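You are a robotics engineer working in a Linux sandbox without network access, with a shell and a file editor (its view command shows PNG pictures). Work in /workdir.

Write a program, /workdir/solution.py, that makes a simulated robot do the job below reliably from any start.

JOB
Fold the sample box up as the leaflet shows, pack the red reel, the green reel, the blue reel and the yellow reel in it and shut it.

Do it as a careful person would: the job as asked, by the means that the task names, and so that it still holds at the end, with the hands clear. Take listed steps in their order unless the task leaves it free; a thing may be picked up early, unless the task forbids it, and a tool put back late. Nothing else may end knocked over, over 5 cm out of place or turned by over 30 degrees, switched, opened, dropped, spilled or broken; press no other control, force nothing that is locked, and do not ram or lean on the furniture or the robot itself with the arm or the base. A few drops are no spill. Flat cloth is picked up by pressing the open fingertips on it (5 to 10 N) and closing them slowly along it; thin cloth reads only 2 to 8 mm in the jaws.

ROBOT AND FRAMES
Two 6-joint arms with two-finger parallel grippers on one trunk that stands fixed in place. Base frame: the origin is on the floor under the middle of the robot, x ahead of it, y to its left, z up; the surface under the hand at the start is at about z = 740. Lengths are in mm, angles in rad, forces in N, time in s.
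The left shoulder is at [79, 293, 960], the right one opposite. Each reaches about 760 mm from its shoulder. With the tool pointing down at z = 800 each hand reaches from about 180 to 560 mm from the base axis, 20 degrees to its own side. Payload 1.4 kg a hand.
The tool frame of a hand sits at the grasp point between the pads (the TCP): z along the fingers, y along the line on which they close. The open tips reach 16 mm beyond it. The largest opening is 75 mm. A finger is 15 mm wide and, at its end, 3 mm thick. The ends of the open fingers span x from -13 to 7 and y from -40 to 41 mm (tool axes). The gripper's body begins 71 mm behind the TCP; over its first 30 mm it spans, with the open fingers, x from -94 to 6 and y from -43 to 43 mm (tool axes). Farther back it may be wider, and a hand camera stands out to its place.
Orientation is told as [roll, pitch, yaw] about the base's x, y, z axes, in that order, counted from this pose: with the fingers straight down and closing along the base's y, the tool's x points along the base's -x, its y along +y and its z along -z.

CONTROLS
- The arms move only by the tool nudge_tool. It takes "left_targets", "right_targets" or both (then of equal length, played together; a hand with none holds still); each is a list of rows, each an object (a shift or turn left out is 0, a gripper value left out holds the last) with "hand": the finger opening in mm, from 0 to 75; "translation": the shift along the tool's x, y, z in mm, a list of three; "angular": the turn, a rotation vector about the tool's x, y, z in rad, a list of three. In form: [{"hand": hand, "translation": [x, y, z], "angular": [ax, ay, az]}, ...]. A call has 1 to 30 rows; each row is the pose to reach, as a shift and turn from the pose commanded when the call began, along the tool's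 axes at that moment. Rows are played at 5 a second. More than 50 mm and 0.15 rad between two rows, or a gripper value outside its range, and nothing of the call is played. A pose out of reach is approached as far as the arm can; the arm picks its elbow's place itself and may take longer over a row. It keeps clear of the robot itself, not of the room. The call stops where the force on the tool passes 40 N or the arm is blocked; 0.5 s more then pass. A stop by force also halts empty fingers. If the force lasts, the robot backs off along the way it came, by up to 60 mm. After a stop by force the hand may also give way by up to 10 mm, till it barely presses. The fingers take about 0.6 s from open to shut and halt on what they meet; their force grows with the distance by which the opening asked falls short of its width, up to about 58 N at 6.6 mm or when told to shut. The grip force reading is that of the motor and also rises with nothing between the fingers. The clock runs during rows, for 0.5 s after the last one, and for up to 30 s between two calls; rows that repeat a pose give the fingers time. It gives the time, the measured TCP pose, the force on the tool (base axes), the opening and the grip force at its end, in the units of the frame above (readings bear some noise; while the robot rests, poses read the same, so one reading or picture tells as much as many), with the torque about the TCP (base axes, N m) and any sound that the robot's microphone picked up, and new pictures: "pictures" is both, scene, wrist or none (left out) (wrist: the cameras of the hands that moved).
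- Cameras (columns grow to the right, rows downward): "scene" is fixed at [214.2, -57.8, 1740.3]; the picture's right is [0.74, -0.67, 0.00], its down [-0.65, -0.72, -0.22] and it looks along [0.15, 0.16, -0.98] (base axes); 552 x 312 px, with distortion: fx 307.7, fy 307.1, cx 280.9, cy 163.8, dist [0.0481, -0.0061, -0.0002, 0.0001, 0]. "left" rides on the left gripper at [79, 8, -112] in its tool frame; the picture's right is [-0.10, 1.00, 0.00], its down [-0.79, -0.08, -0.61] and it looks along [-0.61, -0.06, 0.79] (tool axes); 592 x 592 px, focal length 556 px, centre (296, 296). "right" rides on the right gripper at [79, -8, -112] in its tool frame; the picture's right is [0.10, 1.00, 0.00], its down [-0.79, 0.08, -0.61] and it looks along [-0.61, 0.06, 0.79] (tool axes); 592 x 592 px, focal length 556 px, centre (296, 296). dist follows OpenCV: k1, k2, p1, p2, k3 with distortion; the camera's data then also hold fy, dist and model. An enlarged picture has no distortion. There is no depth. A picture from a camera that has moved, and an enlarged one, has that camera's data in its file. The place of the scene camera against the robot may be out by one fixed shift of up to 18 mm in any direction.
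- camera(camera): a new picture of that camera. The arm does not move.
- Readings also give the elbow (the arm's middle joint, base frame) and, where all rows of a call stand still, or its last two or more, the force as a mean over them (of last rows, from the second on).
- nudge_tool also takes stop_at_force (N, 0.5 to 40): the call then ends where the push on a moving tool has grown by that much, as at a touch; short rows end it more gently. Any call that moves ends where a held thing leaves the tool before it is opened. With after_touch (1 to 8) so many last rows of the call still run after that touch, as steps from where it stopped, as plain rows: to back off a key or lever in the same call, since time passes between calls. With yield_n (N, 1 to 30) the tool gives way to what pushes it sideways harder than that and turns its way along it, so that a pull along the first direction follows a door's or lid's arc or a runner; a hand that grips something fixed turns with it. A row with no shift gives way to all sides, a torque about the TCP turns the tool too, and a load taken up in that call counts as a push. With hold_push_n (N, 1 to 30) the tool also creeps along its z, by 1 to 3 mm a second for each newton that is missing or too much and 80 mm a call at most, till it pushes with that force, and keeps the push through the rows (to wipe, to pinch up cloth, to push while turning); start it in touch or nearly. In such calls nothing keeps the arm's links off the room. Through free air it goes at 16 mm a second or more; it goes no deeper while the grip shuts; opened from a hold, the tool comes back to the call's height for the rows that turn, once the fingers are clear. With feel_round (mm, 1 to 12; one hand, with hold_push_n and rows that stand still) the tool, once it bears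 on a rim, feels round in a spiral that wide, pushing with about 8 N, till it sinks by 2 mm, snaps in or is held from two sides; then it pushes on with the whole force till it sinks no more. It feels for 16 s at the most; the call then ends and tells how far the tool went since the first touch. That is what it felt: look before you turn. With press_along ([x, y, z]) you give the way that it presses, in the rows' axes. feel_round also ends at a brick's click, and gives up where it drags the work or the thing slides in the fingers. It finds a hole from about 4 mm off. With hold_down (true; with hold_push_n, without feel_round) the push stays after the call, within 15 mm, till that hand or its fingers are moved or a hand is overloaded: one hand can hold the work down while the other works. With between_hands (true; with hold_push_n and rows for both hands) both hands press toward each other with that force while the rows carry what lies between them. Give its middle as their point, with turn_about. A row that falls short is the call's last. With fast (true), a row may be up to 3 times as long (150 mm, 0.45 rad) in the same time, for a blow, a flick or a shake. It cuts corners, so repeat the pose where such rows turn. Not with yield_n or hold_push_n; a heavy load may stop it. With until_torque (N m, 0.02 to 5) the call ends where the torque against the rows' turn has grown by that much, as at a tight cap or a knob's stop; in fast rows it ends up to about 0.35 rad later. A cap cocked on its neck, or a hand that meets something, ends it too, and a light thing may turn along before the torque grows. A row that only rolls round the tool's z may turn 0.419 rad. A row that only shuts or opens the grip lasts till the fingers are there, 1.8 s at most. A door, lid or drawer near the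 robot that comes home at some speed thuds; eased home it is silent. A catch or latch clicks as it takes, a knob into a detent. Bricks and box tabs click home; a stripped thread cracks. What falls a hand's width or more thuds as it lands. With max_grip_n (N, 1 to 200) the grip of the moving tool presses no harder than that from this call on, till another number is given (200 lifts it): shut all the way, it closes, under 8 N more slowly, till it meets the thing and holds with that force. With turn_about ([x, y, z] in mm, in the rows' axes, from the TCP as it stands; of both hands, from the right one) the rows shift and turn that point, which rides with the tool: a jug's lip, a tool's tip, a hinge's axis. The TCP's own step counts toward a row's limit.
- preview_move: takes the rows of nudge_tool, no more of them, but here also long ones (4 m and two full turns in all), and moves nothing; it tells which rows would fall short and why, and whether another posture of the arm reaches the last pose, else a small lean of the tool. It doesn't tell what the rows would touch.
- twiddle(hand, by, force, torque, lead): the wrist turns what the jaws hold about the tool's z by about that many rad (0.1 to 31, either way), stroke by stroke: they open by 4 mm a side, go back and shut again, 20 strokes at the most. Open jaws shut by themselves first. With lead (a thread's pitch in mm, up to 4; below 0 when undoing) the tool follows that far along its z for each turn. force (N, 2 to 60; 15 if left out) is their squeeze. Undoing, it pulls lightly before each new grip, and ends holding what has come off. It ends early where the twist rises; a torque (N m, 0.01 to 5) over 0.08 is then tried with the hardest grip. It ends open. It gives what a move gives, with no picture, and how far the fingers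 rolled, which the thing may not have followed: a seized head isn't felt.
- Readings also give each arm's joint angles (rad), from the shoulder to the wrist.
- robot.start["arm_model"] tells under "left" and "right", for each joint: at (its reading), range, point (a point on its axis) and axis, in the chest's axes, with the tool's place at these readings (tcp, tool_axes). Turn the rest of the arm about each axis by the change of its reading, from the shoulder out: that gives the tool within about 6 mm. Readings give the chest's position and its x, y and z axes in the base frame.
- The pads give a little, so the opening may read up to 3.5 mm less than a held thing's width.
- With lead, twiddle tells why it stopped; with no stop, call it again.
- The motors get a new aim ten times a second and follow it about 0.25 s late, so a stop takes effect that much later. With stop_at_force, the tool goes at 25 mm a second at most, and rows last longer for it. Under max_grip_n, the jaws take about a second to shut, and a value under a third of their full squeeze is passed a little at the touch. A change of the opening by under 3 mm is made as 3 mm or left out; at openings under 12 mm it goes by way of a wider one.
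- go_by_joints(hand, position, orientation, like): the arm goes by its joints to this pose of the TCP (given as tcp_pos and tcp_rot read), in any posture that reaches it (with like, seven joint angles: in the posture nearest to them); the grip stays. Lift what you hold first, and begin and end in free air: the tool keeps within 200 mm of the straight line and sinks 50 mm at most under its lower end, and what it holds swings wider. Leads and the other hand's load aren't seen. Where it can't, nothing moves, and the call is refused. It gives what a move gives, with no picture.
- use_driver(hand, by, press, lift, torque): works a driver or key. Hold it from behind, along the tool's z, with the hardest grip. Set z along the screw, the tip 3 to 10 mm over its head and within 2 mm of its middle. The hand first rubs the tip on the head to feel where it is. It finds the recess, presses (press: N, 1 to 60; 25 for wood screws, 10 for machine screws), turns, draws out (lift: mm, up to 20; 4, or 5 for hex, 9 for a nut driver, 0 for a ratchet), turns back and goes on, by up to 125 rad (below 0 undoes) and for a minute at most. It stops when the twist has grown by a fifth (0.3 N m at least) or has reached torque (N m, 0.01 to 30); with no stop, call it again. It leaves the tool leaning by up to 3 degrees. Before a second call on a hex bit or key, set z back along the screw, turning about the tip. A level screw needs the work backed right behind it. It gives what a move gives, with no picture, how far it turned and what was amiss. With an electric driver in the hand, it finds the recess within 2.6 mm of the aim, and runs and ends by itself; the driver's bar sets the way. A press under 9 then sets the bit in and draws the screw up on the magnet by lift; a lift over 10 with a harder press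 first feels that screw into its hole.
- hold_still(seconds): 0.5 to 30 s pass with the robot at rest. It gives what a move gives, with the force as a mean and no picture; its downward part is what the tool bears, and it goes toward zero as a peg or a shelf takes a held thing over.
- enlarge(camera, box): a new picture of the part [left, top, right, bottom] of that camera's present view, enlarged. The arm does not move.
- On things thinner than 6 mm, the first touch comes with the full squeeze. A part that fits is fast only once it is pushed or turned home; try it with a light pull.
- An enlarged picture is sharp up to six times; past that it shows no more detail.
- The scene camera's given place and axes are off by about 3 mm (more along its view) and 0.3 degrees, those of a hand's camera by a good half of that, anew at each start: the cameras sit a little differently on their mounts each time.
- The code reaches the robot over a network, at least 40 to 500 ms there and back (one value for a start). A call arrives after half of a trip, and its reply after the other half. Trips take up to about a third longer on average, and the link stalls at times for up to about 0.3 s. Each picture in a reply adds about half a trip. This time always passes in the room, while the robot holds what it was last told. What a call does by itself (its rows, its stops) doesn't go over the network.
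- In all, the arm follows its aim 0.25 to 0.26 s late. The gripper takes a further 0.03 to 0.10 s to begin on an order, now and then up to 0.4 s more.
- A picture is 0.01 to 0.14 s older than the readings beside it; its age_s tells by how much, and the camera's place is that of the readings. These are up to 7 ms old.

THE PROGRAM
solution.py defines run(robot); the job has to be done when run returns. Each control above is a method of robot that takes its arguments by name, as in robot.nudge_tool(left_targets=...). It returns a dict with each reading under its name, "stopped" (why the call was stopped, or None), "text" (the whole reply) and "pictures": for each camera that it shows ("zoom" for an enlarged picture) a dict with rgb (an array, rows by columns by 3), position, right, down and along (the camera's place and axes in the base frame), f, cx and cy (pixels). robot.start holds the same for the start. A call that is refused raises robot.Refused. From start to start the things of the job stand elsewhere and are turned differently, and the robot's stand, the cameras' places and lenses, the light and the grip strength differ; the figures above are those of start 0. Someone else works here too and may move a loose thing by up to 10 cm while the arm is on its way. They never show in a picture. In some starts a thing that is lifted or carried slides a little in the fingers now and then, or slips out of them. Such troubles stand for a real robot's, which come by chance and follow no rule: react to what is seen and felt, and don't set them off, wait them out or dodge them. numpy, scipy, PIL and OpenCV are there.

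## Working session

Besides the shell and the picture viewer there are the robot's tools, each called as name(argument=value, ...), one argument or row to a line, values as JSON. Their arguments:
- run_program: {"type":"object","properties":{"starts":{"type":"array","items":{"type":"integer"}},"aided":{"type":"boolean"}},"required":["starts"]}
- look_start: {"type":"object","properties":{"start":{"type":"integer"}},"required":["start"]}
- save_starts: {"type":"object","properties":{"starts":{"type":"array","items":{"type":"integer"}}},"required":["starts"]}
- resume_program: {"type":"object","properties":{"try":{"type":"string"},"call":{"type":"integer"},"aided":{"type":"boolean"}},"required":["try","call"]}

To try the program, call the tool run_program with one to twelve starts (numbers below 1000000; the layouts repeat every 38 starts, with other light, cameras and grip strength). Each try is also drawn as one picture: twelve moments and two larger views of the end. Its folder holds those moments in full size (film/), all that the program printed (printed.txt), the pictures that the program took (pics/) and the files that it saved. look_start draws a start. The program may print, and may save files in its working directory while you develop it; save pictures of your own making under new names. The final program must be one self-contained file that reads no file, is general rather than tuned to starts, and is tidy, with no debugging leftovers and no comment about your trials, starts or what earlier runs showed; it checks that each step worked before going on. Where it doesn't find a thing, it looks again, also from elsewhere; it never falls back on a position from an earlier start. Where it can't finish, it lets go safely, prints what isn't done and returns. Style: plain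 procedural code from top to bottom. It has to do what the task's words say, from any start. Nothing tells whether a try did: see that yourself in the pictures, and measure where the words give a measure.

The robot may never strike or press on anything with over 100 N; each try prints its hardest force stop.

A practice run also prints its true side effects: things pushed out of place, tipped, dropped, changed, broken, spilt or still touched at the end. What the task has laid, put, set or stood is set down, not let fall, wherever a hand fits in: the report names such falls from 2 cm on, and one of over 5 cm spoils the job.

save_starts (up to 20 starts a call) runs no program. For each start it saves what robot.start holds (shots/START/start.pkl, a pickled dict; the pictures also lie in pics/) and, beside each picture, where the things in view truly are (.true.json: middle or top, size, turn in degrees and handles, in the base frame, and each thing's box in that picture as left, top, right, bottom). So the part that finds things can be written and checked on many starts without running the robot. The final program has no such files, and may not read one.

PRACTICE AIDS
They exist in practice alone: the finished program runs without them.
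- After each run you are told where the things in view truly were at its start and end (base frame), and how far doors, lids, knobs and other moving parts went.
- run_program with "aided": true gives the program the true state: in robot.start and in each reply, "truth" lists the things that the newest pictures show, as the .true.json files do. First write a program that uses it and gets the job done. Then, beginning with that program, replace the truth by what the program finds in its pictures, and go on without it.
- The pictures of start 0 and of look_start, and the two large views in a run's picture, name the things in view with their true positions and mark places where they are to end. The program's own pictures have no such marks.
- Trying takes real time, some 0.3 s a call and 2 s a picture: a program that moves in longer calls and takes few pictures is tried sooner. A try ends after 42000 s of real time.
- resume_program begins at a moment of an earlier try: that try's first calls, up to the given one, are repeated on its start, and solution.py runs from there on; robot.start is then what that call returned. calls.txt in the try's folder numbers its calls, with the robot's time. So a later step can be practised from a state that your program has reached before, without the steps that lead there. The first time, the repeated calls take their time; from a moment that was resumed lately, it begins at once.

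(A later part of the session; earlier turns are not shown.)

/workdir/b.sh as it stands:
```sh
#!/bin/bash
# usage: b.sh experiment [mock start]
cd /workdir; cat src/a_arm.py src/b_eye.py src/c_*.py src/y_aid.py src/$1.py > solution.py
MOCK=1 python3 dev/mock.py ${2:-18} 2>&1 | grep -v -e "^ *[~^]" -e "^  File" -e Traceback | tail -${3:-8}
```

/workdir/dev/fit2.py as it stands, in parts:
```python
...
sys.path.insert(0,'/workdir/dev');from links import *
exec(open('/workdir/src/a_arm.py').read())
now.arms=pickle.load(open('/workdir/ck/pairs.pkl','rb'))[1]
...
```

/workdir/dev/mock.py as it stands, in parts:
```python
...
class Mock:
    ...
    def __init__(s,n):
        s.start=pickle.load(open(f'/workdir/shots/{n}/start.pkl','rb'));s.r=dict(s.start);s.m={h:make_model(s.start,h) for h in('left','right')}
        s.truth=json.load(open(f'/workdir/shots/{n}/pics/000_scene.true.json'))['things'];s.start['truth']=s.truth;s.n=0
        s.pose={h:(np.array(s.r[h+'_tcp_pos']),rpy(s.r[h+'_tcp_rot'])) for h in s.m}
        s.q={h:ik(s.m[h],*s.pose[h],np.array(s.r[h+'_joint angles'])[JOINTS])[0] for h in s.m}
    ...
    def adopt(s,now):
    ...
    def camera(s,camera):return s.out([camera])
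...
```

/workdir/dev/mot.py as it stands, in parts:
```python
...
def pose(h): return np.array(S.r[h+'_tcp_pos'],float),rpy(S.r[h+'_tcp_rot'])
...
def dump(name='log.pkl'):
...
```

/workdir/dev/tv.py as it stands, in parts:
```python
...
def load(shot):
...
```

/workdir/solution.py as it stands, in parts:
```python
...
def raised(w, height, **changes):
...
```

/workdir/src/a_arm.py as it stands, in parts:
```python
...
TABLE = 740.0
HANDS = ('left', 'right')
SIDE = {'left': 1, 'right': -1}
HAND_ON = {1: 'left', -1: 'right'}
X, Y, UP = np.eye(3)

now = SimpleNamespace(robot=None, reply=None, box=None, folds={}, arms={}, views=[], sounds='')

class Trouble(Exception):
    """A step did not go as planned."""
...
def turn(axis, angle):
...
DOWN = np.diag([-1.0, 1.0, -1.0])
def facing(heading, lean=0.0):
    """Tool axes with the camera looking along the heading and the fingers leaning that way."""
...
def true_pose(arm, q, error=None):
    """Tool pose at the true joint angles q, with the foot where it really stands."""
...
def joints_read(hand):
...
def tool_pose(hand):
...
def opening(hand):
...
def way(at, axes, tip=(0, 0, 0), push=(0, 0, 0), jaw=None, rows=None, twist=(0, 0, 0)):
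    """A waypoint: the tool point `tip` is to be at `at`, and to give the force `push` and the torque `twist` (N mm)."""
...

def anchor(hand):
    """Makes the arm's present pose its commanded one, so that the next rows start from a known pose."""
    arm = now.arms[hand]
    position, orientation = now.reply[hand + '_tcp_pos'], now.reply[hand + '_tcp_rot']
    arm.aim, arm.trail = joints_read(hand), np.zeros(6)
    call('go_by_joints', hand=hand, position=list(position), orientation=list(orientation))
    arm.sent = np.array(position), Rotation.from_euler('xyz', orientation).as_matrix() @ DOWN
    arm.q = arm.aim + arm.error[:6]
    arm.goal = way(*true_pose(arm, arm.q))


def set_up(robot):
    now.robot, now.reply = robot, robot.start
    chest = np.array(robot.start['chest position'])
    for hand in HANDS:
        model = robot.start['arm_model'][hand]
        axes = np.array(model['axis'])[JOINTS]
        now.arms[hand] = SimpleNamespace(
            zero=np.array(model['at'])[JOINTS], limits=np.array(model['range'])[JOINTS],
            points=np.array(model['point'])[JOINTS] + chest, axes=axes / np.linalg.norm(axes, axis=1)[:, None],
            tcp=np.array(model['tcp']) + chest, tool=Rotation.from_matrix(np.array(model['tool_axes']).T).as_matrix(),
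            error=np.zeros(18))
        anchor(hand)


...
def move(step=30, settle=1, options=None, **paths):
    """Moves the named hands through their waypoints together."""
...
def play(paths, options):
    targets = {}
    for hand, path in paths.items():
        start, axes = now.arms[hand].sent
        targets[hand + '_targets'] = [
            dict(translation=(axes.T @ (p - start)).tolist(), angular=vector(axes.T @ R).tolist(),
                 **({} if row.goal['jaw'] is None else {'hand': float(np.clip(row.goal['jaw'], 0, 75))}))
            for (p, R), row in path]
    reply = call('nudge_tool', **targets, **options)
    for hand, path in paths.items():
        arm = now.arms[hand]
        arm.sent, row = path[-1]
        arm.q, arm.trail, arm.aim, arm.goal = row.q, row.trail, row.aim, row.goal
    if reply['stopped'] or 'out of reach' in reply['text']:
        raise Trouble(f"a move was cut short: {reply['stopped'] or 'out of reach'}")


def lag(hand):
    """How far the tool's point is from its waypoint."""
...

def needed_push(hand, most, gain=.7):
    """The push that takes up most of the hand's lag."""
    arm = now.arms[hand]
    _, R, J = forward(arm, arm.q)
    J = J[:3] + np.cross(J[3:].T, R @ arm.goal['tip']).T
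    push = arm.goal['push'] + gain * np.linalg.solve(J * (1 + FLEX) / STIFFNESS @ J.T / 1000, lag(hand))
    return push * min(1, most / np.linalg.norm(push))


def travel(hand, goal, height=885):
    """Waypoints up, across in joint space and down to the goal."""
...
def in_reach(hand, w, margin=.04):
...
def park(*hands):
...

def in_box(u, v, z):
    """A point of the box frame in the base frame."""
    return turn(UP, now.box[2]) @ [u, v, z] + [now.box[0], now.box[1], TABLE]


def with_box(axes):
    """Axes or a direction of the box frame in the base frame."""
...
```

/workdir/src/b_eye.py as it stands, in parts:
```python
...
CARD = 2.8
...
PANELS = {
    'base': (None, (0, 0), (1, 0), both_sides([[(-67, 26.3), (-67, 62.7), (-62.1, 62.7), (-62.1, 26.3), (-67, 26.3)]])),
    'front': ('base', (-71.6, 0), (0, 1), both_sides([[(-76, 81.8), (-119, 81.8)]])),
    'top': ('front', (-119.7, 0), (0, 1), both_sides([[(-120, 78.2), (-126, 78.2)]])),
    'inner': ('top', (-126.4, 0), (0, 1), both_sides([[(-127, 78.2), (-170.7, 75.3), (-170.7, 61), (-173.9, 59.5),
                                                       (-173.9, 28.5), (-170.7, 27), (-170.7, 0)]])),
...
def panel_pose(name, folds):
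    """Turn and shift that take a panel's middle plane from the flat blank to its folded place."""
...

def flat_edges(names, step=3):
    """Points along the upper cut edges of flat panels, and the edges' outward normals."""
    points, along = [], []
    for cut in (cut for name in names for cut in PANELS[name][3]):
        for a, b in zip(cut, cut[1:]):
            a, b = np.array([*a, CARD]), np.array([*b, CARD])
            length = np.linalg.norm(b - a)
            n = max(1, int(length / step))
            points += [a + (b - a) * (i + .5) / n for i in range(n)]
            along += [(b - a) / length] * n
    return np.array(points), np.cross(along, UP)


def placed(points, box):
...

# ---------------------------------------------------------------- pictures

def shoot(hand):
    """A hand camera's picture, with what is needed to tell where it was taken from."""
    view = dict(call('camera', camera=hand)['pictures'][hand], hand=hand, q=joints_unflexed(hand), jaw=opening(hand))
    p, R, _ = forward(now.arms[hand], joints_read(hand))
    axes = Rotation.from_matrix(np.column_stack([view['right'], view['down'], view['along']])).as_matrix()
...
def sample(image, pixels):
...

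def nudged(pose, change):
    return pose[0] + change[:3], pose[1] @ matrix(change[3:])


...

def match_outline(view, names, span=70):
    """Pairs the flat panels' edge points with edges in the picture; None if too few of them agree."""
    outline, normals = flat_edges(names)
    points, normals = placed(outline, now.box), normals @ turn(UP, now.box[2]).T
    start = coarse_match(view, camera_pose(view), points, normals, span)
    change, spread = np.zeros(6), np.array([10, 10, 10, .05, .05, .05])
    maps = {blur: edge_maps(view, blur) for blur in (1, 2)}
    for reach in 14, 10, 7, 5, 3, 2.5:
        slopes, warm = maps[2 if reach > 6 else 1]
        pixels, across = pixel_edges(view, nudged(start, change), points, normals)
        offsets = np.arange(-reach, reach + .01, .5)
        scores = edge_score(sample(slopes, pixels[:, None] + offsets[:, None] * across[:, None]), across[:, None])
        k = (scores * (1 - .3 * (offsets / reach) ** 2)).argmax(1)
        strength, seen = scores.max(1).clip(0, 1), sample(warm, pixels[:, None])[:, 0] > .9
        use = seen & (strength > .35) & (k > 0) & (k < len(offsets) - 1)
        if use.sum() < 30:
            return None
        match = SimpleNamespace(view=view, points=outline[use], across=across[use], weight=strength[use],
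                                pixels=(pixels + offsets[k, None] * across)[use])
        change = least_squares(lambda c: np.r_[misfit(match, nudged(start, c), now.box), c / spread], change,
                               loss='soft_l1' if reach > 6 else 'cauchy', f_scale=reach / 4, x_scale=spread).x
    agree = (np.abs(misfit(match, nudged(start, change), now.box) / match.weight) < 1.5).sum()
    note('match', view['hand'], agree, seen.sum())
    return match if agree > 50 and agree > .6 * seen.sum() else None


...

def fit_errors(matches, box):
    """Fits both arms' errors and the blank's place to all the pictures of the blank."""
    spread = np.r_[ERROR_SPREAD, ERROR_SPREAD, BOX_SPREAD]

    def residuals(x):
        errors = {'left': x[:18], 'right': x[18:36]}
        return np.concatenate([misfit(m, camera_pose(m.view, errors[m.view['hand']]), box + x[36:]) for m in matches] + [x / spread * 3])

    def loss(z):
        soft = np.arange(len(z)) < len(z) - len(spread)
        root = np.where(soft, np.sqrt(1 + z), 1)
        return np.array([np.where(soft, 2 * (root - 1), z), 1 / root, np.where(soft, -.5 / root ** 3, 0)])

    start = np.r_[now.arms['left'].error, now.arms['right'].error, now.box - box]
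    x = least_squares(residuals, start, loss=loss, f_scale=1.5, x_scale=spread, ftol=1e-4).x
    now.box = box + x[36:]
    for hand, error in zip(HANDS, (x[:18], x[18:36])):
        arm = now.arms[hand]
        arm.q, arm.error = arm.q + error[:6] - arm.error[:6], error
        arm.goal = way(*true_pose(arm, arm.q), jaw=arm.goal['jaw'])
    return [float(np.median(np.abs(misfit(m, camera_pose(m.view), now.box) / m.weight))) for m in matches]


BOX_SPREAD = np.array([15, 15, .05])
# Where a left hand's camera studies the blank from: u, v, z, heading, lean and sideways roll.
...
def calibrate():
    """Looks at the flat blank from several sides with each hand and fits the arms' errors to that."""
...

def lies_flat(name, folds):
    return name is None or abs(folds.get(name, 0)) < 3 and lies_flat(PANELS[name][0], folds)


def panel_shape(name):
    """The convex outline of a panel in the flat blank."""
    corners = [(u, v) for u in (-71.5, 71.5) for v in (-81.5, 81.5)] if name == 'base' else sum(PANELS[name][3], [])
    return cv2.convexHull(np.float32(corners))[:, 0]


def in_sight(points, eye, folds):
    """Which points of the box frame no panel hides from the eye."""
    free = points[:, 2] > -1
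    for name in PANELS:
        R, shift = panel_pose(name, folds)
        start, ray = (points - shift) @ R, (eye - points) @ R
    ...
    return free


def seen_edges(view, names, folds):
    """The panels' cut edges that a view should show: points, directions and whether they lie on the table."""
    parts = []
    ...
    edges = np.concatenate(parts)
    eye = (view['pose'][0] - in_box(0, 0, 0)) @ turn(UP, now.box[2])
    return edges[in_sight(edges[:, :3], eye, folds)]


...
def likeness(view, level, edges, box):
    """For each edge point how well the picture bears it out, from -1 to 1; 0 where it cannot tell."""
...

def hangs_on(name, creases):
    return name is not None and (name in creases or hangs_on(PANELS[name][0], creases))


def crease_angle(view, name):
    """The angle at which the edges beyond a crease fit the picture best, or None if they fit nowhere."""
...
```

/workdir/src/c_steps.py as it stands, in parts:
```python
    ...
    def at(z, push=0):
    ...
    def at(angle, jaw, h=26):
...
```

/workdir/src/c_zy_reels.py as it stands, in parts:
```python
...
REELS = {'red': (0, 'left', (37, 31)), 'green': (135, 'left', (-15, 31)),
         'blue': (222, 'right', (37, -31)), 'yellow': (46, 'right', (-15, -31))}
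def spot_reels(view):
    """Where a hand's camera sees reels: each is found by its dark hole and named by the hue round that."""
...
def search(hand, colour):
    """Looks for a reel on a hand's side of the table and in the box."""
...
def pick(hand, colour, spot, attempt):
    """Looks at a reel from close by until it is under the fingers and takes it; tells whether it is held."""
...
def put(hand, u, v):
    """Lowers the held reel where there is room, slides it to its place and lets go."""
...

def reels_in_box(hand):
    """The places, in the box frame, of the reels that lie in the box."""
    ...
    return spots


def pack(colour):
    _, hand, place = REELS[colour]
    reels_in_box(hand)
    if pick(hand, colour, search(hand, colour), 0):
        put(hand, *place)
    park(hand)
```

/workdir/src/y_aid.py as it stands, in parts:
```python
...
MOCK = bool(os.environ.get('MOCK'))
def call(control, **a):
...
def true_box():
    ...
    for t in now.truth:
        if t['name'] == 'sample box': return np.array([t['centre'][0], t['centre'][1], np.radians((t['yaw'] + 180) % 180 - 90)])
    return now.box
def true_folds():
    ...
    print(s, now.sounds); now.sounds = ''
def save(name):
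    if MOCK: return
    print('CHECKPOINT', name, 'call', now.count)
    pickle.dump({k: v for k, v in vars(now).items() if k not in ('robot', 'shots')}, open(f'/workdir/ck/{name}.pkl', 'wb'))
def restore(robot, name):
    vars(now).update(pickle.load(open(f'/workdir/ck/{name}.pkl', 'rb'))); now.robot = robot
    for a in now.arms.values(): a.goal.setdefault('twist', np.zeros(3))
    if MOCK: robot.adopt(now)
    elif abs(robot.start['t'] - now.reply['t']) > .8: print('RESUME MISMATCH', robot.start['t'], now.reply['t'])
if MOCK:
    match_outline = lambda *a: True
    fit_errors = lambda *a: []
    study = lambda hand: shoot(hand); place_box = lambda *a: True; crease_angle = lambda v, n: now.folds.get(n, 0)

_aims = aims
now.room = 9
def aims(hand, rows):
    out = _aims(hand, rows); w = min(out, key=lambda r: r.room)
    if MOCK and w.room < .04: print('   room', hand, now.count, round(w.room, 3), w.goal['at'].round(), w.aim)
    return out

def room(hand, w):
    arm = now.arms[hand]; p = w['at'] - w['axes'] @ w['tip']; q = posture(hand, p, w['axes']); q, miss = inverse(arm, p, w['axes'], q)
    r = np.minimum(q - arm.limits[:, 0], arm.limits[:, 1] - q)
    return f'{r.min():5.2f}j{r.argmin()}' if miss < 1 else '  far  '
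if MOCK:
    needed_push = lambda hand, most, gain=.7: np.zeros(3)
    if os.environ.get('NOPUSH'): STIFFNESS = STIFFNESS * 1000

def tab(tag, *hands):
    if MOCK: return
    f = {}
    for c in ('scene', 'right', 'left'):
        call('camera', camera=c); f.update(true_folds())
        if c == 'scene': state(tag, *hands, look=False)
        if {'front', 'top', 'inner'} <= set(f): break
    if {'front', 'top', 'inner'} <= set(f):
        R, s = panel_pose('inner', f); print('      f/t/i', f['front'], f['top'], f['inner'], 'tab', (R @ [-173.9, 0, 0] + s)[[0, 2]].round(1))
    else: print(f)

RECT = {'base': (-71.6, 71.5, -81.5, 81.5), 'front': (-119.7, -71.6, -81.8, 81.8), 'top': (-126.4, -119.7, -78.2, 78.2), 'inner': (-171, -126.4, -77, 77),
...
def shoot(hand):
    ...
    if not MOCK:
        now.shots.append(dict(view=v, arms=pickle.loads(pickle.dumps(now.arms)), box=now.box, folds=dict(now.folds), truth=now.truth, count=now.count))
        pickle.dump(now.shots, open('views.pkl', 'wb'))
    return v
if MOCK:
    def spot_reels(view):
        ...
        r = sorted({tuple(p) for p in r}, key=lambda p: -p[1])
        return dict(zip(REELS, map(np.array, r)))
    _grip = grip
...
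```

View /tmp/m.png

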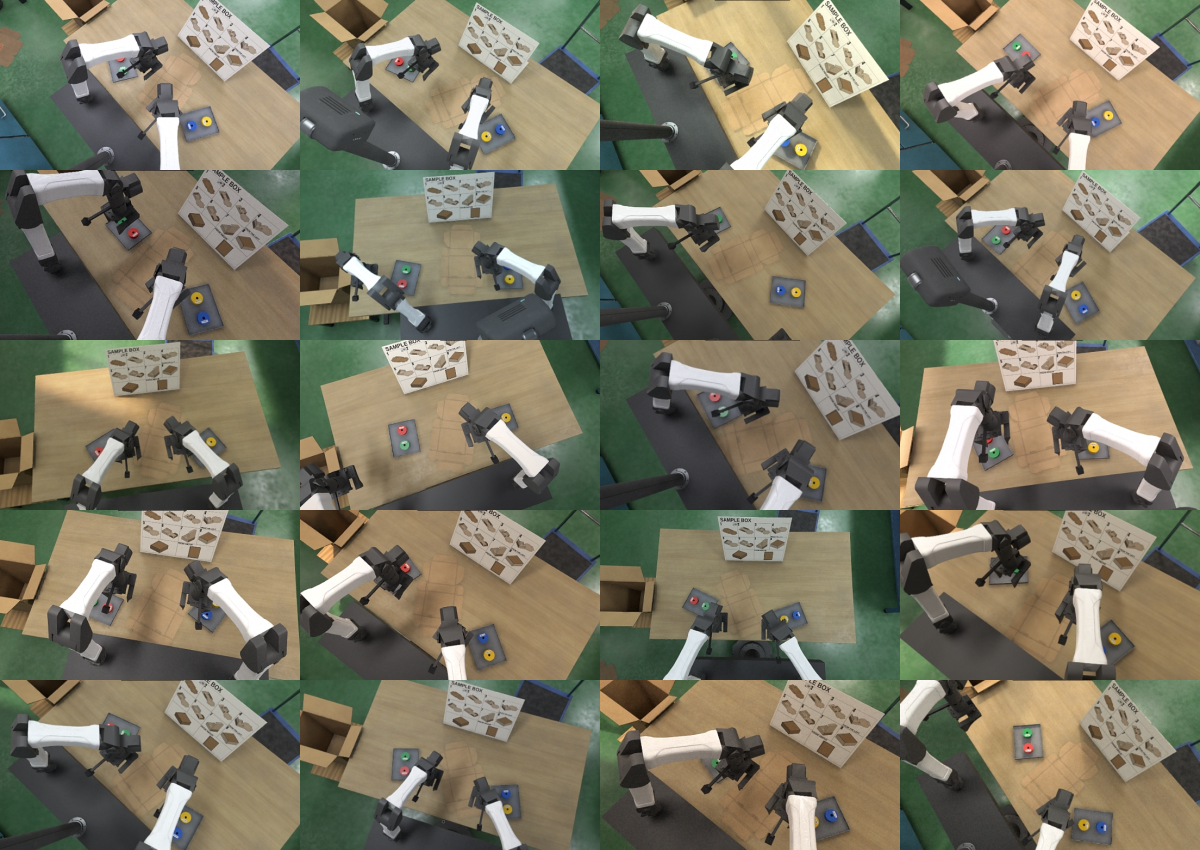

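```bash
cd /workdir; cat > /tmp/loc.py <<'E'
def plan_view(view, xs, ys):
    """The table as the scene camera sees it, with x along the rows and y along the columns."""
    axes = np.array([view['right'], view['down'], view['along']])
    d = (np.stack(np.meshgrid(xs, ys, TABLE + CARD, indexing='ij'), -1)[:, :, 0] - view['position']) @ axes.T
    flat = d[..., :2] / d[..., 2:]
    square, (k1, k2) = (flat ** 2).sum(2, keepdims=True), view.get('dist', (0, 0))[:2]
    pixels = flat * (1 + k1 * square + k2 * square ** 2) * [view['f'], view.get('fy', view['f'])] + [view['cx'] - .5, view['cy'] - .5]
    return sample(np.float32(view['rgb']), pixels)


def locate(view, eps=EPS):
    """The box's place to within a few centimetres: where its edges lie best along the lines of a scene picture."""
    step, half = 2.5, 130
    xs, ys = np.arange(180 - half * step, 580 + half * step, step), np.arange(-220 - half * step, 220 + half * step, step)
    rgb = cv2.GaussianBlur(plan_view(view, xs, ys), (0, 0), .6)
    warm = cv2.erode(np.uint8((rgb[..., 0] > 1.15 * rgb[..., 2]) & (rgb[..., 0] > .98 * rgb[..., 1])), np.ones((5, 5)))
    shades = np.log(rgb + 8) @ np.float32([[0, 1, 0], [1.5, -2.2, .7]]).T
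    slopes = (cv2.Sobel(shades, cv2.CV_32F, 0, 1) + 1j * cv2.Sobel(shades, cv2.CV_32F, 1, 0)) / 8 * warm[..., None]
    lines, power = (slopes ** 2).sum(2), (np.abs(slopes) ** 2).sum(2)
    lines = cv2.GaussianBlur(np.float32(np.dstack([lines.real, lines.imag, power])), (0, 0), 1.3)
    lines = lines[..., :2] / (lines[..., 2:] + eps * np.median(power[warm > 0]))
    best = []
    for heading in np.radians(np.arange(-50, 50, 1.5)):
        edges = seen_edges((view['position'] - [380, 0, TABLE]) @ turn(UP, heading), PANELS, now.folds)
        ends = [placed(edges[:, :3] + k * edges[:, 3:6], (380, 0, heading)) - view['position'] for k in (0, 1)]
        start, end = ((p / p[:, 2:] * (TABLE + CARD - view['position'][2]) + view['position'])[:, :2] - [380, 0] for p in ends)
        twice = -((end - start) @ [1, 1j]) ** 2
        model = np.zeros((2 * half + 1, 2 * half + 1, 2), np.float32)
        np.add.at(model, tuple((start / step + half).round().astype(int).T), np.column_stack([twice.real, twice.imag]))
        _, score, _, (column, row) = cv2.minMaxLoc(cv2.matchTemplate(lines, model, cv2.TM_CCORR))
        best.append((score / len(edges), xs[row + half], ys[column + half], heading))
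    return max(best), best
E
cat > /tmp/tl.py <<'E'
import sys,pickle,json,time
src=open('/workdir/src/a_arm.py').read()+open('/workdir/src/b_eye.py').read()
src=src.replace("def seen_edges(view, names, folds)","def seen_edges(eye, names, folds)").replace("    eye = (view['pose'][0] - in_box(0, 0, 0)) @ turn(UP, now.box[2])\n","")
exec(src);EPS=float(sys.argv[1]);exec(open('/tmp/loc.py').read())
for n in range(20):
    s=pickle.load(open(f'/workdir/shots/{n}/start.pkl','rb'));t0=time.time()
    b,al=locate(s['pictures']['scene'])
    T=[t for f in('scene','left','right') for t in json.load(open(f'/workdir/shots/{n}/pics/000_{f}.true.json'))['things'] if t['name']=='sample box'][0]
    tr=np.array([*T['centre'][:2],(T['yaw']+180)%180-90]);e=np.array([b[1],b[2],np.degrees(b[3])])-tr
    sec=max(a[0] for a in al if abs(a[3]-b[3])>.12)
    print(n,tr.round(),e.round(1),round(b[0],2),round(sec,2),round(time.time()-t0,1))
E
python3 /tmp/tl.py 3
```

```text
0 [408.  40.  12.] [-8.  -2.5 -0.5] 0.3 0.16 1.0
1 [423. -22. -28.] [7.  4.5 0.5] 0.3 0.16 1.0
2 [369. -59.  -2.] [-4.  -8.5  0. ] 0.3 0.19 1.0
3 [421.  24. -16.] [-3.5 13.5 -1. ] 0.27 0.2 1.0
4 [379.  53.  14.] [-9.   4.5 -1. ] 0.21 0.19 1.0
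5 [403.  73.  -6.] [-8.   2.  -0.5] 0.3 0.15 1.0
6 [430.   7. -15.] [-5.  8.  1.] 0.41 0.18 1.0
7 [306. -21.   0.] [91.5  8.5  1. ] 0.22 0.22 1.0
8 [412. -81. -22.] [  0.5 -14.    0.5] 0.25 0.19 1.0
9 [367. -59. -26.] [  3.  -13.5   0. ] 0.26 0.18 1.0
10 [304. -37. -18.] [ 93.5 -43.   -2. ] 0.2 0.18 1.0
11 [412. 100.   9.] [ 3.  -7.5 -0.5] 0.41 0.23 1.0
12 [312.  80. -19.] [100.5 -42.5  -1. ] 0.21 0.2 1.0
13 [401.  98.  29.] [ 1.5  2.  -1. ] 0.23 0.16 1.0
14 [467.  71.  21.] [-9.5  1.5  1. ] 0.29 0.2 1.0
15 [302.  13.   8.] [100.5  17.    0.5] 0.24 0.21 1.0
16 [305. -77.  -9.] [102.5  -5.5  -2. ] 0.24 0.19 1.0
17 [426.  15.  28.] [-28.5 162.5 -48. ] 0.19 0.17 0.9
18 [363.   3.  -3.] [-10.5  -8.   -0.5] 0.24 0.22 1.0
19 [453.  55.   8.] [-10.5   2.5   0.5] 0.27 0.17 1.0
```

```bash
cd /workdir; cat > /tmp/tv.py <<'E'
import sys,pickle,json,time
src=open('/workdir/src/a_arm.py').read()+open('/workdir/src/b_eye.py').read()
exec(src);EPS=3;exec(open('/tmp/loc.py').read())
R=[]
for n in 7,12,17,9:
    s=pickle.load(open(f'/workdir/shots/{n}/start.pkl','rb'))
    rgb=plan_view(s['pictures']['scene'],np.arange(800,100,-2.2),np.arange(330,-330,-2.2))
    L=np.log(cv2.GaussianBlur(rgb,(0,0),.7)+8);hue=L@np.float32([1,-1.45,.45]);g=L[...,1]-cv2.GaussianBlur(L[...,1],(0,0),4)
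    R.append(np.vstack([rgb.clip(0,255),np.dstack([(128+g*1500).clip(0,255)]*3),np.dstack([(128+(hue-np.median(hue[120:220,110:190]))*1500).clip(0,255)]*3)]))
cv2.imwrite('/tmp/m.png',np.uint8(np.hstack(R))[...,::-1])
E
python3 /tmp/tv.py
```

```text
(no output)
```

View /tmp/m.png

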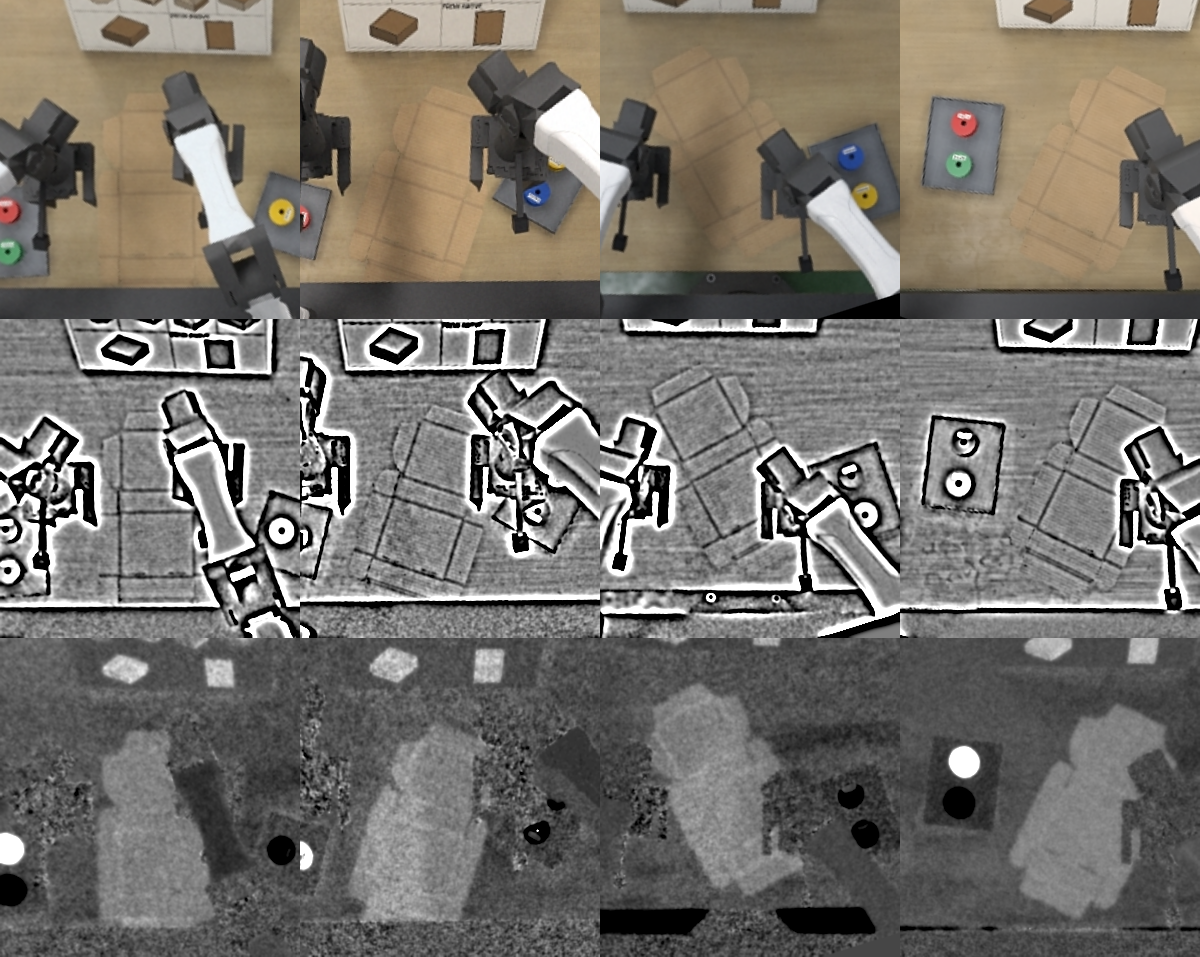

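```bash
cd /workdir; cat > /tmp/loc.py <<'E'
def card_map(view, xs, ys):
    """The table as the scene camera sees it, x along the rows: 1 for card, -1 for wood and 0 for anything else."""
    axes = np.array([view['right'], view['down'], view['along']])
    d = (np.stack(np.meshgrid(xs, ys, TABLE + CARD, indexing='ij'), -1)[:, :, 0] - view['position']) @ axes.T
    flat = d[..., :2] / d[..., 2:]
    square, (k1, k2) = (flat ** 2).sum(2, keepdims=True), view.get('dist', (0, 0))[:2]
    pixels = flat * (1 + k1 * square + k2 * square ** 2) * view['f'] + [view['cx'] - .5, view['cy'] - .5]
    rgb = cv2.GaussianBlur(sample(np.float32(view['rgb']), pixels), (0, 0), 1)
    warm = (rgb[..., 0] > 1.2 * rgb[..., 2]) & (rgb[..., 0] > rgb[..., 1]) & (rgb[..., 1] > 25) & (rgb[..., 0] < 250)
    hue = np.log(rgb + 8) @ np.float32([1, -1.45, .45])
    return np.float32(np.clip((hue - np.median(hue[warm])) / .015 - 1, -1, 1) * warm)


def silhouette(eye, heading, step, half):
    """The box's shadow in a light at the eye: 1 inside and -1 on a band round it."""
    mask = np.zeros((2 * half + 1, 2 * half + 1), np.float32)
    for name in PANELS:
        (R, shift), shape = panel_pose(name, now.folds), panel_shape(name)
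        rays = (shape @ R[:, :2].T + shift) @ turn(UP, heading).T - eye
        shadow = (eye + rays * (CARD - eye[2]) / rays[:, 2:])[:, 1::-1]
        cv2.fillConvexPoly(mask, np.int32(np.round(shadow / step + half)), 1)
    mask = cv2.morphologyEx(mask, cv2.MORPH_CLOSE, np.ones((3, 3)))
    return 2 * mask - cv2.dilate(mask, np.ones((17, 17)))


def locate(view):
    """The box's place to within a few centimetres, from a picture of the scene camera."""
    step, half = 2.5, 130
    xs, ys = np.arange(180 - half * step, 580 + half * step, step), np.arange(-220 - half * step, 220 + half * step, step)
    card, found = card_map(view, xs, ys), []
    for heading in np.radians(np.arange(-60, 60, 1.5)):
        model = silhouette(view['position'] - [380, 0, TABLE], heading, step, half)
        _, score, _, (column, row) = cv2.minMaxLoc(cv2.matchTemplate(card, model, cv2.TM_CCORR))
        found.append((score / np.abs(model).sum(), xs[row + half], ys[column + half], heading))
    return max(found), found
E
python3 /tmp/tl.py 3
```

```text
0 [408.  40.  12.] [159.5  10.  -12. ] 0.33 0.33 0.4
1 [423. -22. -28.] [7. 2. 1.] 0.49 0.41 0.4
2 [369. -59.  -2.] [-4.  -8.5  0.5] 0.49 0.41 0.4
3 [421.  24. -16.] [-3.5 11.  -0.5] 0.54 0.44 0.4
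4 [379.  53.  14.] [-9.  7. -2.] 0.41 0.39 0.4
5 [403.  73.  -6.] [-8.  2. -0.] 0.51 0.41 0.4
6 [430.   7. -15.] [-5.  8.  0.] 0.49 0.41 0.4
7 [306. -21.   0.] [1.5 8.5 0. ] 0.36 0.33 0.4
8 [412. -81. -22.] [150.5  -9.    8.5] 0.31 0.3 0.4
9 [367. -59. -26.] [  3.  -13.5   0.5] 0.51 0.42 0.4
10 [304. -37. -18.] [ 3.5 -5.5  0. ] 0.42 0.37 0.4
11 [412. 100.   9.] [  3. -10.   0.] 0.46 0.39 0.4
12 [312.  80. -19.] [ 8.  -7.5  1. ] 0.41 0.35 0.4
13 [401.  98.  29.] [ 1.5  4.5 -2. ] 0.44 0.42 0.4
14 [467.  71.  21.] [-12.   4.   0.] 0.47 0.4 0.4
15 [302.  13.   8.] [170.5  62.   -2. ] 0.4 0.38 0.4
16 [305. -77.  -9.] [10.  14.5  0. ] 0.4 0.36 0.4
17 [426.  15.  28.] [-8.5 15.  -1. ] 0.45 0.42 0.4
18 [363.   3.  -3.] [-13.  -8.  -0.] 0.43 0.37 0.4
19 [453.  55.   8.] [-8.   5.  -0.5] 0.49 0.47 0.4
```

```bash
cd /workdir; cat > /tmp/tv.py <<'E'
import sys,pickle,json,time
src=open('/workdir/src/a_arm.py').read()+open('/workdir/src/b_eye.py').read()
exec(src);exec(open('/tmp/loc.py').read().replace("return np.float32(np.clip((hue - np.median(hue[warm])) / .015 - 1, -1, 1) * warm)","return (hue - np.median(hue[warm])), warm"))
R=[]
for n in range(20):
    s=pickle.load(open(f'/workdir/shots/{n}/start.pkl','rb'))
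    h,w=card_map(s['pictures']['scene'],np.arange(900,50,-2.5),np.arange(500,-500,-2.5))
    im=np.dstack([(90+h*2500).clip(0,255)]*3);im[~w]=(0,0,120);R.append(cv2.resize(im,(240,204),interpolation=cv2.INTER_AREA))
cv2.imwrite('/tmp/m.png',np.uint8(np.vstack([np.hstack(R[i:i+5]) for i in range(0,20,5)]))[...,::-1])
E
python3 /tmp/tv.py
```

```text
(no output)
```

View /tmp/m.png

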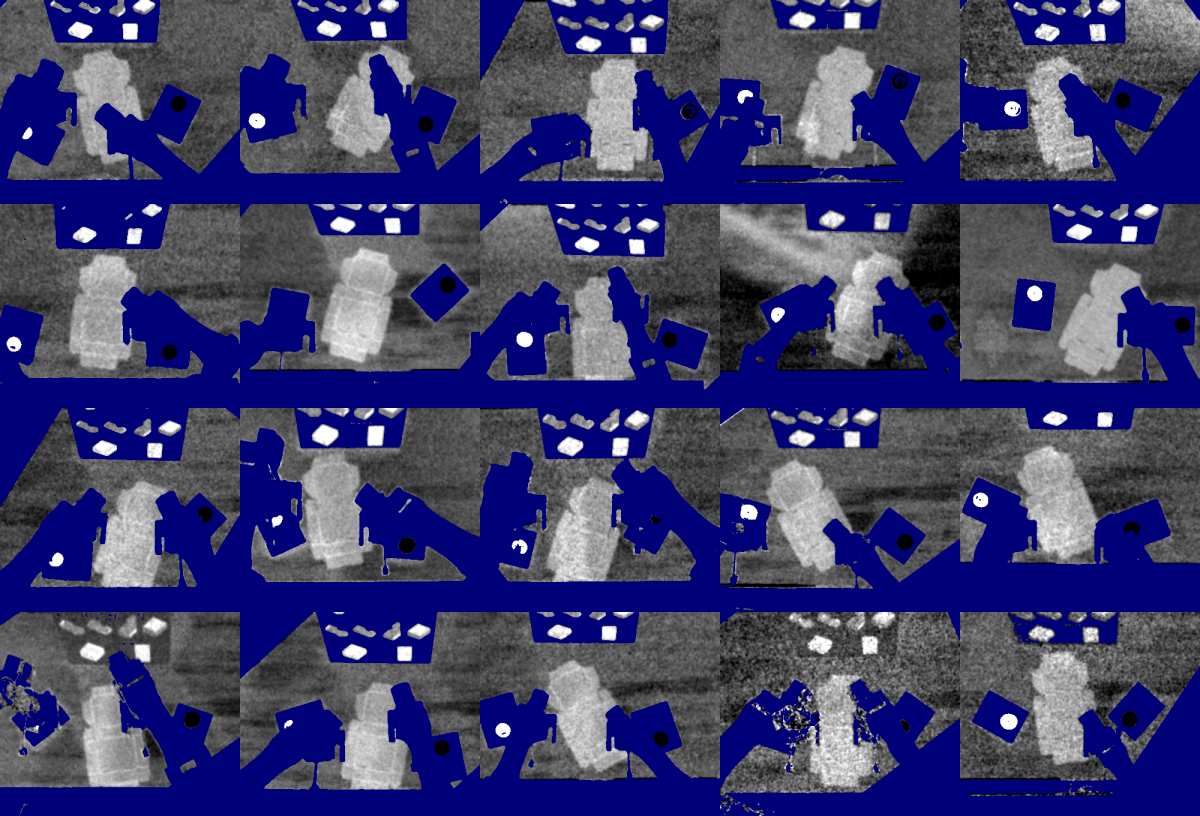

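```bash
cd /workdir; python3 - <<'E'
s=open('/tmp/loc.py').read()
s=s.replace('''    hue = np.log(rgb + 8) @ np.float32([1, -1.45, .45])
    return np.float32(np.clip((hue - np.median(hue[warm])) / .015 - 1, -1, 1) * warm)''','''    warm, hue = cv2.erode(np.float32(warm), np.ones((3, 3))), np.log(rgb + 8) @ np.float32([1, -1.45, .45])
    around = cv2.GaussianBlur(hue * warm, (0, 0), 12) / (cv2.GaussianBlur(warm, (0, 0), 12) + 1e-6)
    return np.clip((hue - around) / .015, -1, 1) * warm''').replace("return 2 * mask - cv2.dilate(mask, np.ones((17, 17)))","return mask - cv2.GaussianBlur(mask, (0, 0), 6)")
open('/tmp/loc.py','w').write(s)
E
python3 /tmp/tl.py 3
```

```text
0 [408.  40.  12.] [-8. -5.  0.] 0.24 0.14 0.4
1 [423. -22. -28.] [7. 2. 1.] 0.28 0.15 0.4
2 [369. -59.  -2.] [-4.  -8.5 -1. ] 0.24 0.13 0.4
3 [421.  24. -16.] [-3.5  8.5 -0.5] 0.28 0.15 0.4
4 [379.  53.  14.] [-6.5  2.  -0.5] 0.22 0.13 0.4
5 [403.  73.  -6.] [-8.  -0.5 -0. ] 0.27 0.14 0.4
6 [430.   7. -15.] [-5.  8.  0.] 0.32 0.15 0.4
7 [306. -21.   0.] [1.5 6.  1.5] 0.12 0.08 0.4
8 [412. -81. -22.] [ -2. -14.   1.] 0.28 0.14 0.4
9 [367. -59. -26.] [  3.  -16.    0.5] 0.27 0.13 0.4
10 [304. -37. -18.] [  3.5 -10.5   0. ] 0.17 0.1 0.4
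11 [412. 100.   9.] [  3. -10.   0.] 0.27 0.15 0.4
12 [312.  80. -19.] [  8. -10.   1.] 0.18 0.1 0.4
13 [401.  98.  29.] [ 4.   2.  -0.5] 0.26 0.13 0.4
14 [467.  71.  21.] [-12.   4.   0.] 0.24 0.14 0.4
15 [302.  13.   8.] [ 8.   2.  -0.5] 0.15 0.11 0.4
16 [305. -77.  -9.] [10.  12.  -1.5] 0.16 0.09 0.4
17 [426.  15.  28.] [-6.  10.   0.5] 0.24 0.13 0.4
18 [363.   3.  -3.] [-10.5 -10.5  -1.5] 0.22 0.12 0.4
19 [453.  55.   8.] [-8.   2.5 -0.5] 0.29 0.17 0.4
```

```bash
cd /workdir; cp -r src /workdir/dev/src_old9; python3 - <<'E'
import re
a=open('src/a_arm.py').read()
a=a.replace("now = SimpleNamespace(robot=None, reply=None, box=None, folds={}, arms={}, views=[], sounds='')",
"# What is known at present: the box's place (x, y, heading), the angles of its creases in degrees, and the arms.\nnow = SimpleNamespace(robot=None, reply=None, sounds='', box=None, first_x=None, folds={}, arms={})")
i,j=a.index('def anchor'),a.index('def set_up')
a=a[:i]+'''def take_reading(hand):
    """Takes the arm's measured pose for its commanded one, as the robot does after a stop."""
    arm = now.arms[hand]
    arm.sent = np.array(now.reply[hand + '_tcp_pos']), Rotation.from_euler('xyz', now.reply[hand + '_tcp_rot']).as_matrix() @ DOWN
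    arm.aim, arm.trail = joints_read(hand), np.zeros(6)
    arm.q = arm.aim + arm.error[:6]
    arm.goal = way(*true_pose(arm, arm.q))


def anchor(hand):
    """Commands the arm to where it is, so that the next rows start from a known pose."""
    take_reading(hand)
    call('go_by_joints', hand=hand, position=list(now.reply[hand + '_tcp_pos']), orientation=list(now.reply[hand + '_tcp_rot']))


'''+a[j:]
a=a.replace('''    if reply['stopped'] or 'out of reach' in reply['text']:
''','''    if reply['stopped'] or 'out of reach' in reply['text']:
        for hand in paths:
            take_reading(hand)
''')
a=a.replace("def needed_push(hand, most, gain=.7):","def needed_push(hand, most):").replace("arm.goal['push'] + gain * np","arm.goal['push'] + .7 * np")
a=a.replace('''def in_box(u, v, z):''','''def raised(w, height):
    return dict(w, at=w['at'] + UP * height)


def stay(hand, push):
    """The waypoint where a hand has really got to."""
    w = now.arms[hand].goal
    return dict(w, at=w['at'] - lag(hand), push=np.array(push, float), twist=np.zeros(3), rows=3)


def grip(hand, w, force):
    """Shuts the fingers at a waypoint and tells the opening that is left."""
    now.arms[hand].goal['jaw'] = 0
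    move(settle=2, options=dict(max_grip_n=force), **{hand: dict(w, jaw=0, rows=5)})
    return opening(hand)


def lift_off(hand, height=70):
    w = now.arms[hand].goal
    move(**{hand: [way(w['at'], w['axes'], w['tip']), way(w['at'] + UP * height, w['axes'], w['tip'])]})


def work(hand, ways, holder=None, most=16, down=None, least=None):
    """Takes a hand through waypoints with whatever push they need, while the holder takes that push up."""
    held = holder and now.arms[holder].goal
    for w in ways:
        push = needed_push(hand, most)
        if least is not None:
            push = push + least * max(0, 1 - push @ least / (least @ least))
        paths = {hand: dict(w, push=push if down is None else np.r_[push[:2], -down])}
        if holder:
            level = paths[hand]['push'] * [1, 1, 0] * .7
            paths[holder] = dict(held, push=held['push'] * UP - level, twist=-np.cross(w['at'] - held['at'], level) * UP)
        move(**paths)


def ease_off(hand, ways, holder):
    """Takes a hand back through waypoints while its push dies away."""
    push, held = now.arms[hand].goal['push'], now.arms[holder].goal
    move(**{hand: [dict(w, push=push * max(0, 1 - 2 * i / len(ways))) for i, w in enumerate(ways, 1)],
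            holder: dict(held, push=held['push'] * UP, twist=np.zeros(3), rows=len(ways) // 2)})


def let_go():
    """Takes both hands off whatever they were at, and parks them."""
    for hand in HANDS:
        eased = dict(stay(hand, (0, 0, 0)), jaw=None)
        move(options=dict(max_grip_n=200), **{hand: [eased, dict(eased, jaw=min(75, opening(hand) + 20))]})
    for hand in sorted(HANDS, key=lambda hand: -tool_pose(hand)[0][2]):
        p, R = tool_pose(hand)
        back = -R[:, 2] * 25 * (p[2] < 880)
        move(step=12, **{hand: [way(p + back, R), way(p + back + UP * np.clip(850 - p[2], 0, 60), R)]})
        anchor(hand)
        park(hand)


def in_box(u, v, z):''')
a=a.replace("HAND_ON = {1: 'left', -1: 'right'}","OTHER = {'left': 'right', 'right': 'left'}")
open('src/a_arm.py','w').write(a)

b=open('src/b_eye.py').read()
b=re.sub(r"\n *note\(.*","",b)
b=b.replace("def match_outline(view, names, span=70):","def match_outline(view, span):").replace('''"""Pairs the flat panels' edge points with edges in the picture; None if too few of them agree."""
    outline, normals = flat_edges(names)''','''"""Pairs the flat blank's edge points with edges in the picture; None if too few of them agree."""
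    outline, normals = flat_edges(PANELS)''')
i,j=b.index('BOX_SPREAD = '),b.index('def lies_flat')
b=b[:i]+'''def calibrate(hand_order):
    """Looks at the flat blank from several sides with each hand and fits the arms' errors to that."""
    matches, box = [], now.box
    for hand in hand_order:
        s, own = SIDE[hand], []
        for u, v, z, heading, lean, roll in STUDY:
            w = way(in_box(u, s * v, z), with_box(turn(X, s * roll) @ facing(s * heading, lean)), jaw=75)
            if in_reach(hand, w, .07):
                move(settle=2, **{hand: travel(hand, w, 800)})
                match = match_outline(shoot(hand), 60 if own else 120)
                if match:
                    own.append(match)
                    misses = fit_errors(matches + own, box)
        park(hand)
        if len(own) < 2 * len(hand_order) or max(misses) > 1.5:
            for arm in now.arms.values():
                set_error(arm, np.zeros(18))
            raise Trouble('the pictures of the blank do not agree')
        matches += own


'''+b[j:]
b=b.replace('''    for hand, error in zip(HANDS, (x[:18], x[18:36])):
        arm = now.arms[hand]
        arm.q, arm.error = arm.q + error[:6] - arm.error[:6], error
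        arm.goal = way(*true_pose(arm, arm.q), jaw=arm.goal['jaw'])
''','''    set_error(now.arms['left'], x[:18])
    set_error(now.arms['right'], x[18:36])
''')
b=b.replace('''def fit_errors(matches, box):
    """Fits both arms' errors and the blank's place to all the pictures of the blank."""''','''def set_error(arm, error):
    arm.q, arm.error = arm.q + error[:6] - arm.error[:6], error
    arm.goal = way(*true_pose(arm, arm.q), jaw=arm.goal['jaw'])


def fit_errors(matches, box):
    """Fits both arms' errors and the blank's place to all the pictures of the blank; tells by how many pixels each misses."""''')
b=b.replace('''def flat_edges(names, step=3):''','''def lies_flat(name, folds):
    return name is None or abs(folds.get(name, 0)) < 3 and lies_flat(PANELS[name][0], folds)


def hangs_on(name, creases):
    return name is not None and (name in creases or hangs_on(PANELS[name][0], creases))


def panel_shape(name):
    """The convex outline of a panel in the flat blank."""
    corners = [(u, v) for u in (-71.5, 71.5) for v in (-81.5, 81.5)] if name == 'base' else sum(PANELS[name][3], [])
    return cv2.convexHull(np.float32(corners))[:, 0]


def flat_edges(names, step=3):''')
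i=b.rindex('def lies_flat');j=b.index('def in_sight');b=b[:i]+"# ---------------------------------------------------------------- finding the box\n\n"+b[j:]
i=b.rindex('def hangs_on')
loc=open('/tmp/loc.py').read()
b=b[:i]+'''def crease_angle(view, name, unknown):
    """The angle at which the edges beyond a crease fit the picture best, or None if they fit nowhere."""
    below = [crease for crease in unknown if crease != name and hangs_on(crease, [name])]
    angles, names = np.arange(0, 116), [panel for panel in PANELS if hangs_on(panel, [name]) and not hangs_on(panel, below)]
    scores = [likeness(view, 1, seen_edges(view, names, {**now.folds, name: angle}), now.box).sum() for angle in angles]
    return float(angles[np.argmax(scores)]) if max(scores) > 2 else None


def card_map(view, xs, ys):
    """The table as the scene camera sees it, x along the rows: by how much each spot is redder than those round it."""
    axes = np.array([view['right'], view['down'], view['along']])
    d = (np.stack(np.meshgrid(xs, ys, TABLE + CARD, indexing='ij'), -1)[:, :, 0] - view['position']) @ axes.T
    flat = d[..., :2] / d[..., 2:]
    square, (k1, k2) = (flat ** 2).sum(2, keepdims=True), view.get('dist', (0, 0))[:2]
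    pixels = flat * (1 + k1 * square + k2 * square ** 2) * view['f'] + [view['cx'] - .5, view['cy'] - .5]
    rgb = cv2.GaussianBlur(sample(np.float32(view['rgb']), pixels), (0, 0), 1)
    r, g, b = cv2.split(rgb)
    warm = cv2.erode(np.float32((r > 1.2 * b) & (r > g) & (g > 25) & (r < 250)), np.ones((3, 3)))
    hue = np.log(rgb + 8) @ REDNESS
    around = cv2.GaussianBlur(hue * warm, (0, 0), 12) / (cv2.GaussianBlur(warm, (0, 0), 12) + 1e-6)
    return np.clip((hue - around) / .015, -1, 1) * warm


def silhouette(eye, heading, step, half):
    """The outline of the box on the table, seen from the eye: positive just inside and negative just outside."""
    mask = np.zeros((2 * half + 1, 2 * half + 1), np.float32)
    for name in PANELS:
        R, shift = panel_pose(name, now.folds)
        rays = (panel_shape(name) @ R[:, :2].T + shift) @ turn(UP, heading).T - eye
        shadow = (eye + rays * (CARD - eye[2]) / rays[:, 2:])[:, 1::-1]
        cv2.fillConvexPoly(mask, np.int32(np.round(shadow / step + half)), 1)
    mask = cv2.morphologyEx(mask, cv2.MORPH_CLOSE, np.ones((3, 3)))
    return mask - cv2.GaussianBlur(mask, (0, 0), 6)


def locate():
    """Finds the box to within a few centimetres with the scene camera."""
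    view, step, half = call('camera', camera='scene')['pictures']['scene'], 2.5, 130
    xs, ys = np.arange(180 - half * step, 580 + half * step, step), np.arange(-220 - half * step, 220 + half * step, step)
    card, found = card_map(view, xs, ys), []
    for heading in np.radians(np.arange(-60, 60, 1.5)):
        model = silhouette(view['position'] - [380, 0, TABLE], heading, step, half)
        _, score, _, (column, row) = cv2.minMaxLoc(cv2.matchTemplate(card, model, cv2.TM_CCORR))
        found.append((score, xs[row + half], ys[column + half], heading))
    now.box = np.array(max(found)[1:])


def look_at(hand, point, distance, heading=0):
    """Aims a hand's camera at a point, as steeply as the arm can."""
    ways = [way(point, facing(heading, lean), (-35, 0, distance), jaw=75) for lean in np.arange(0, .8, .05)]
    move(settle=2, **{hand: travel(hand, next((w for w in ways if in_reach(hand, w, .08)), ways[-1]), 850)})


def survey(hand, look, *creases):
    """Updates the box's place and the angles of the named creases; a look is a point (u, v), a distance and a heading."""
    u, v, distance, heading = look
    hidden = ['inner', 'left front ear', 'right front ear'] * ('inner' in now.folds)
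    known = [name for name in PANELS if not hangs_on(name, [*creases, *hidden]) and not (hidden and name == 'base')]
    for lost, shift, farther, reach in (False, 0, 0, 12), (False, -20, 25, 30), (True, 0, 25, 30), (False, 15, 50, 36):
        if lost:
            park(hand)
            locate()
        look_at(hand, in_box(u + shift, v, 0), distance + farther, now.box[2] + heading)
        view = study(hand)
        if place_box(view, known, reach):
            for name in creases:
                angle = crease_angle(view, name, creases)
                if angle is None:
                    break
                now.folds[name] = angle
            else:
                return view
    raise Trouble('the box is not as it should be')
'''
b=b.replace('''# ---------------------------------------------------------------- pictures

''','''# ---------------------------------------------------------------- pictures

REDNESS = np.float32([1, -1.45, .45])                        # of log colours; tells card from wood in any light


''').replace("@ np.float32([1, -1.45, .45])\n    r, g, b = cv2.split(cv2.G","@ REDNESS\n    r, g, b = cv2.split(cv2.G")
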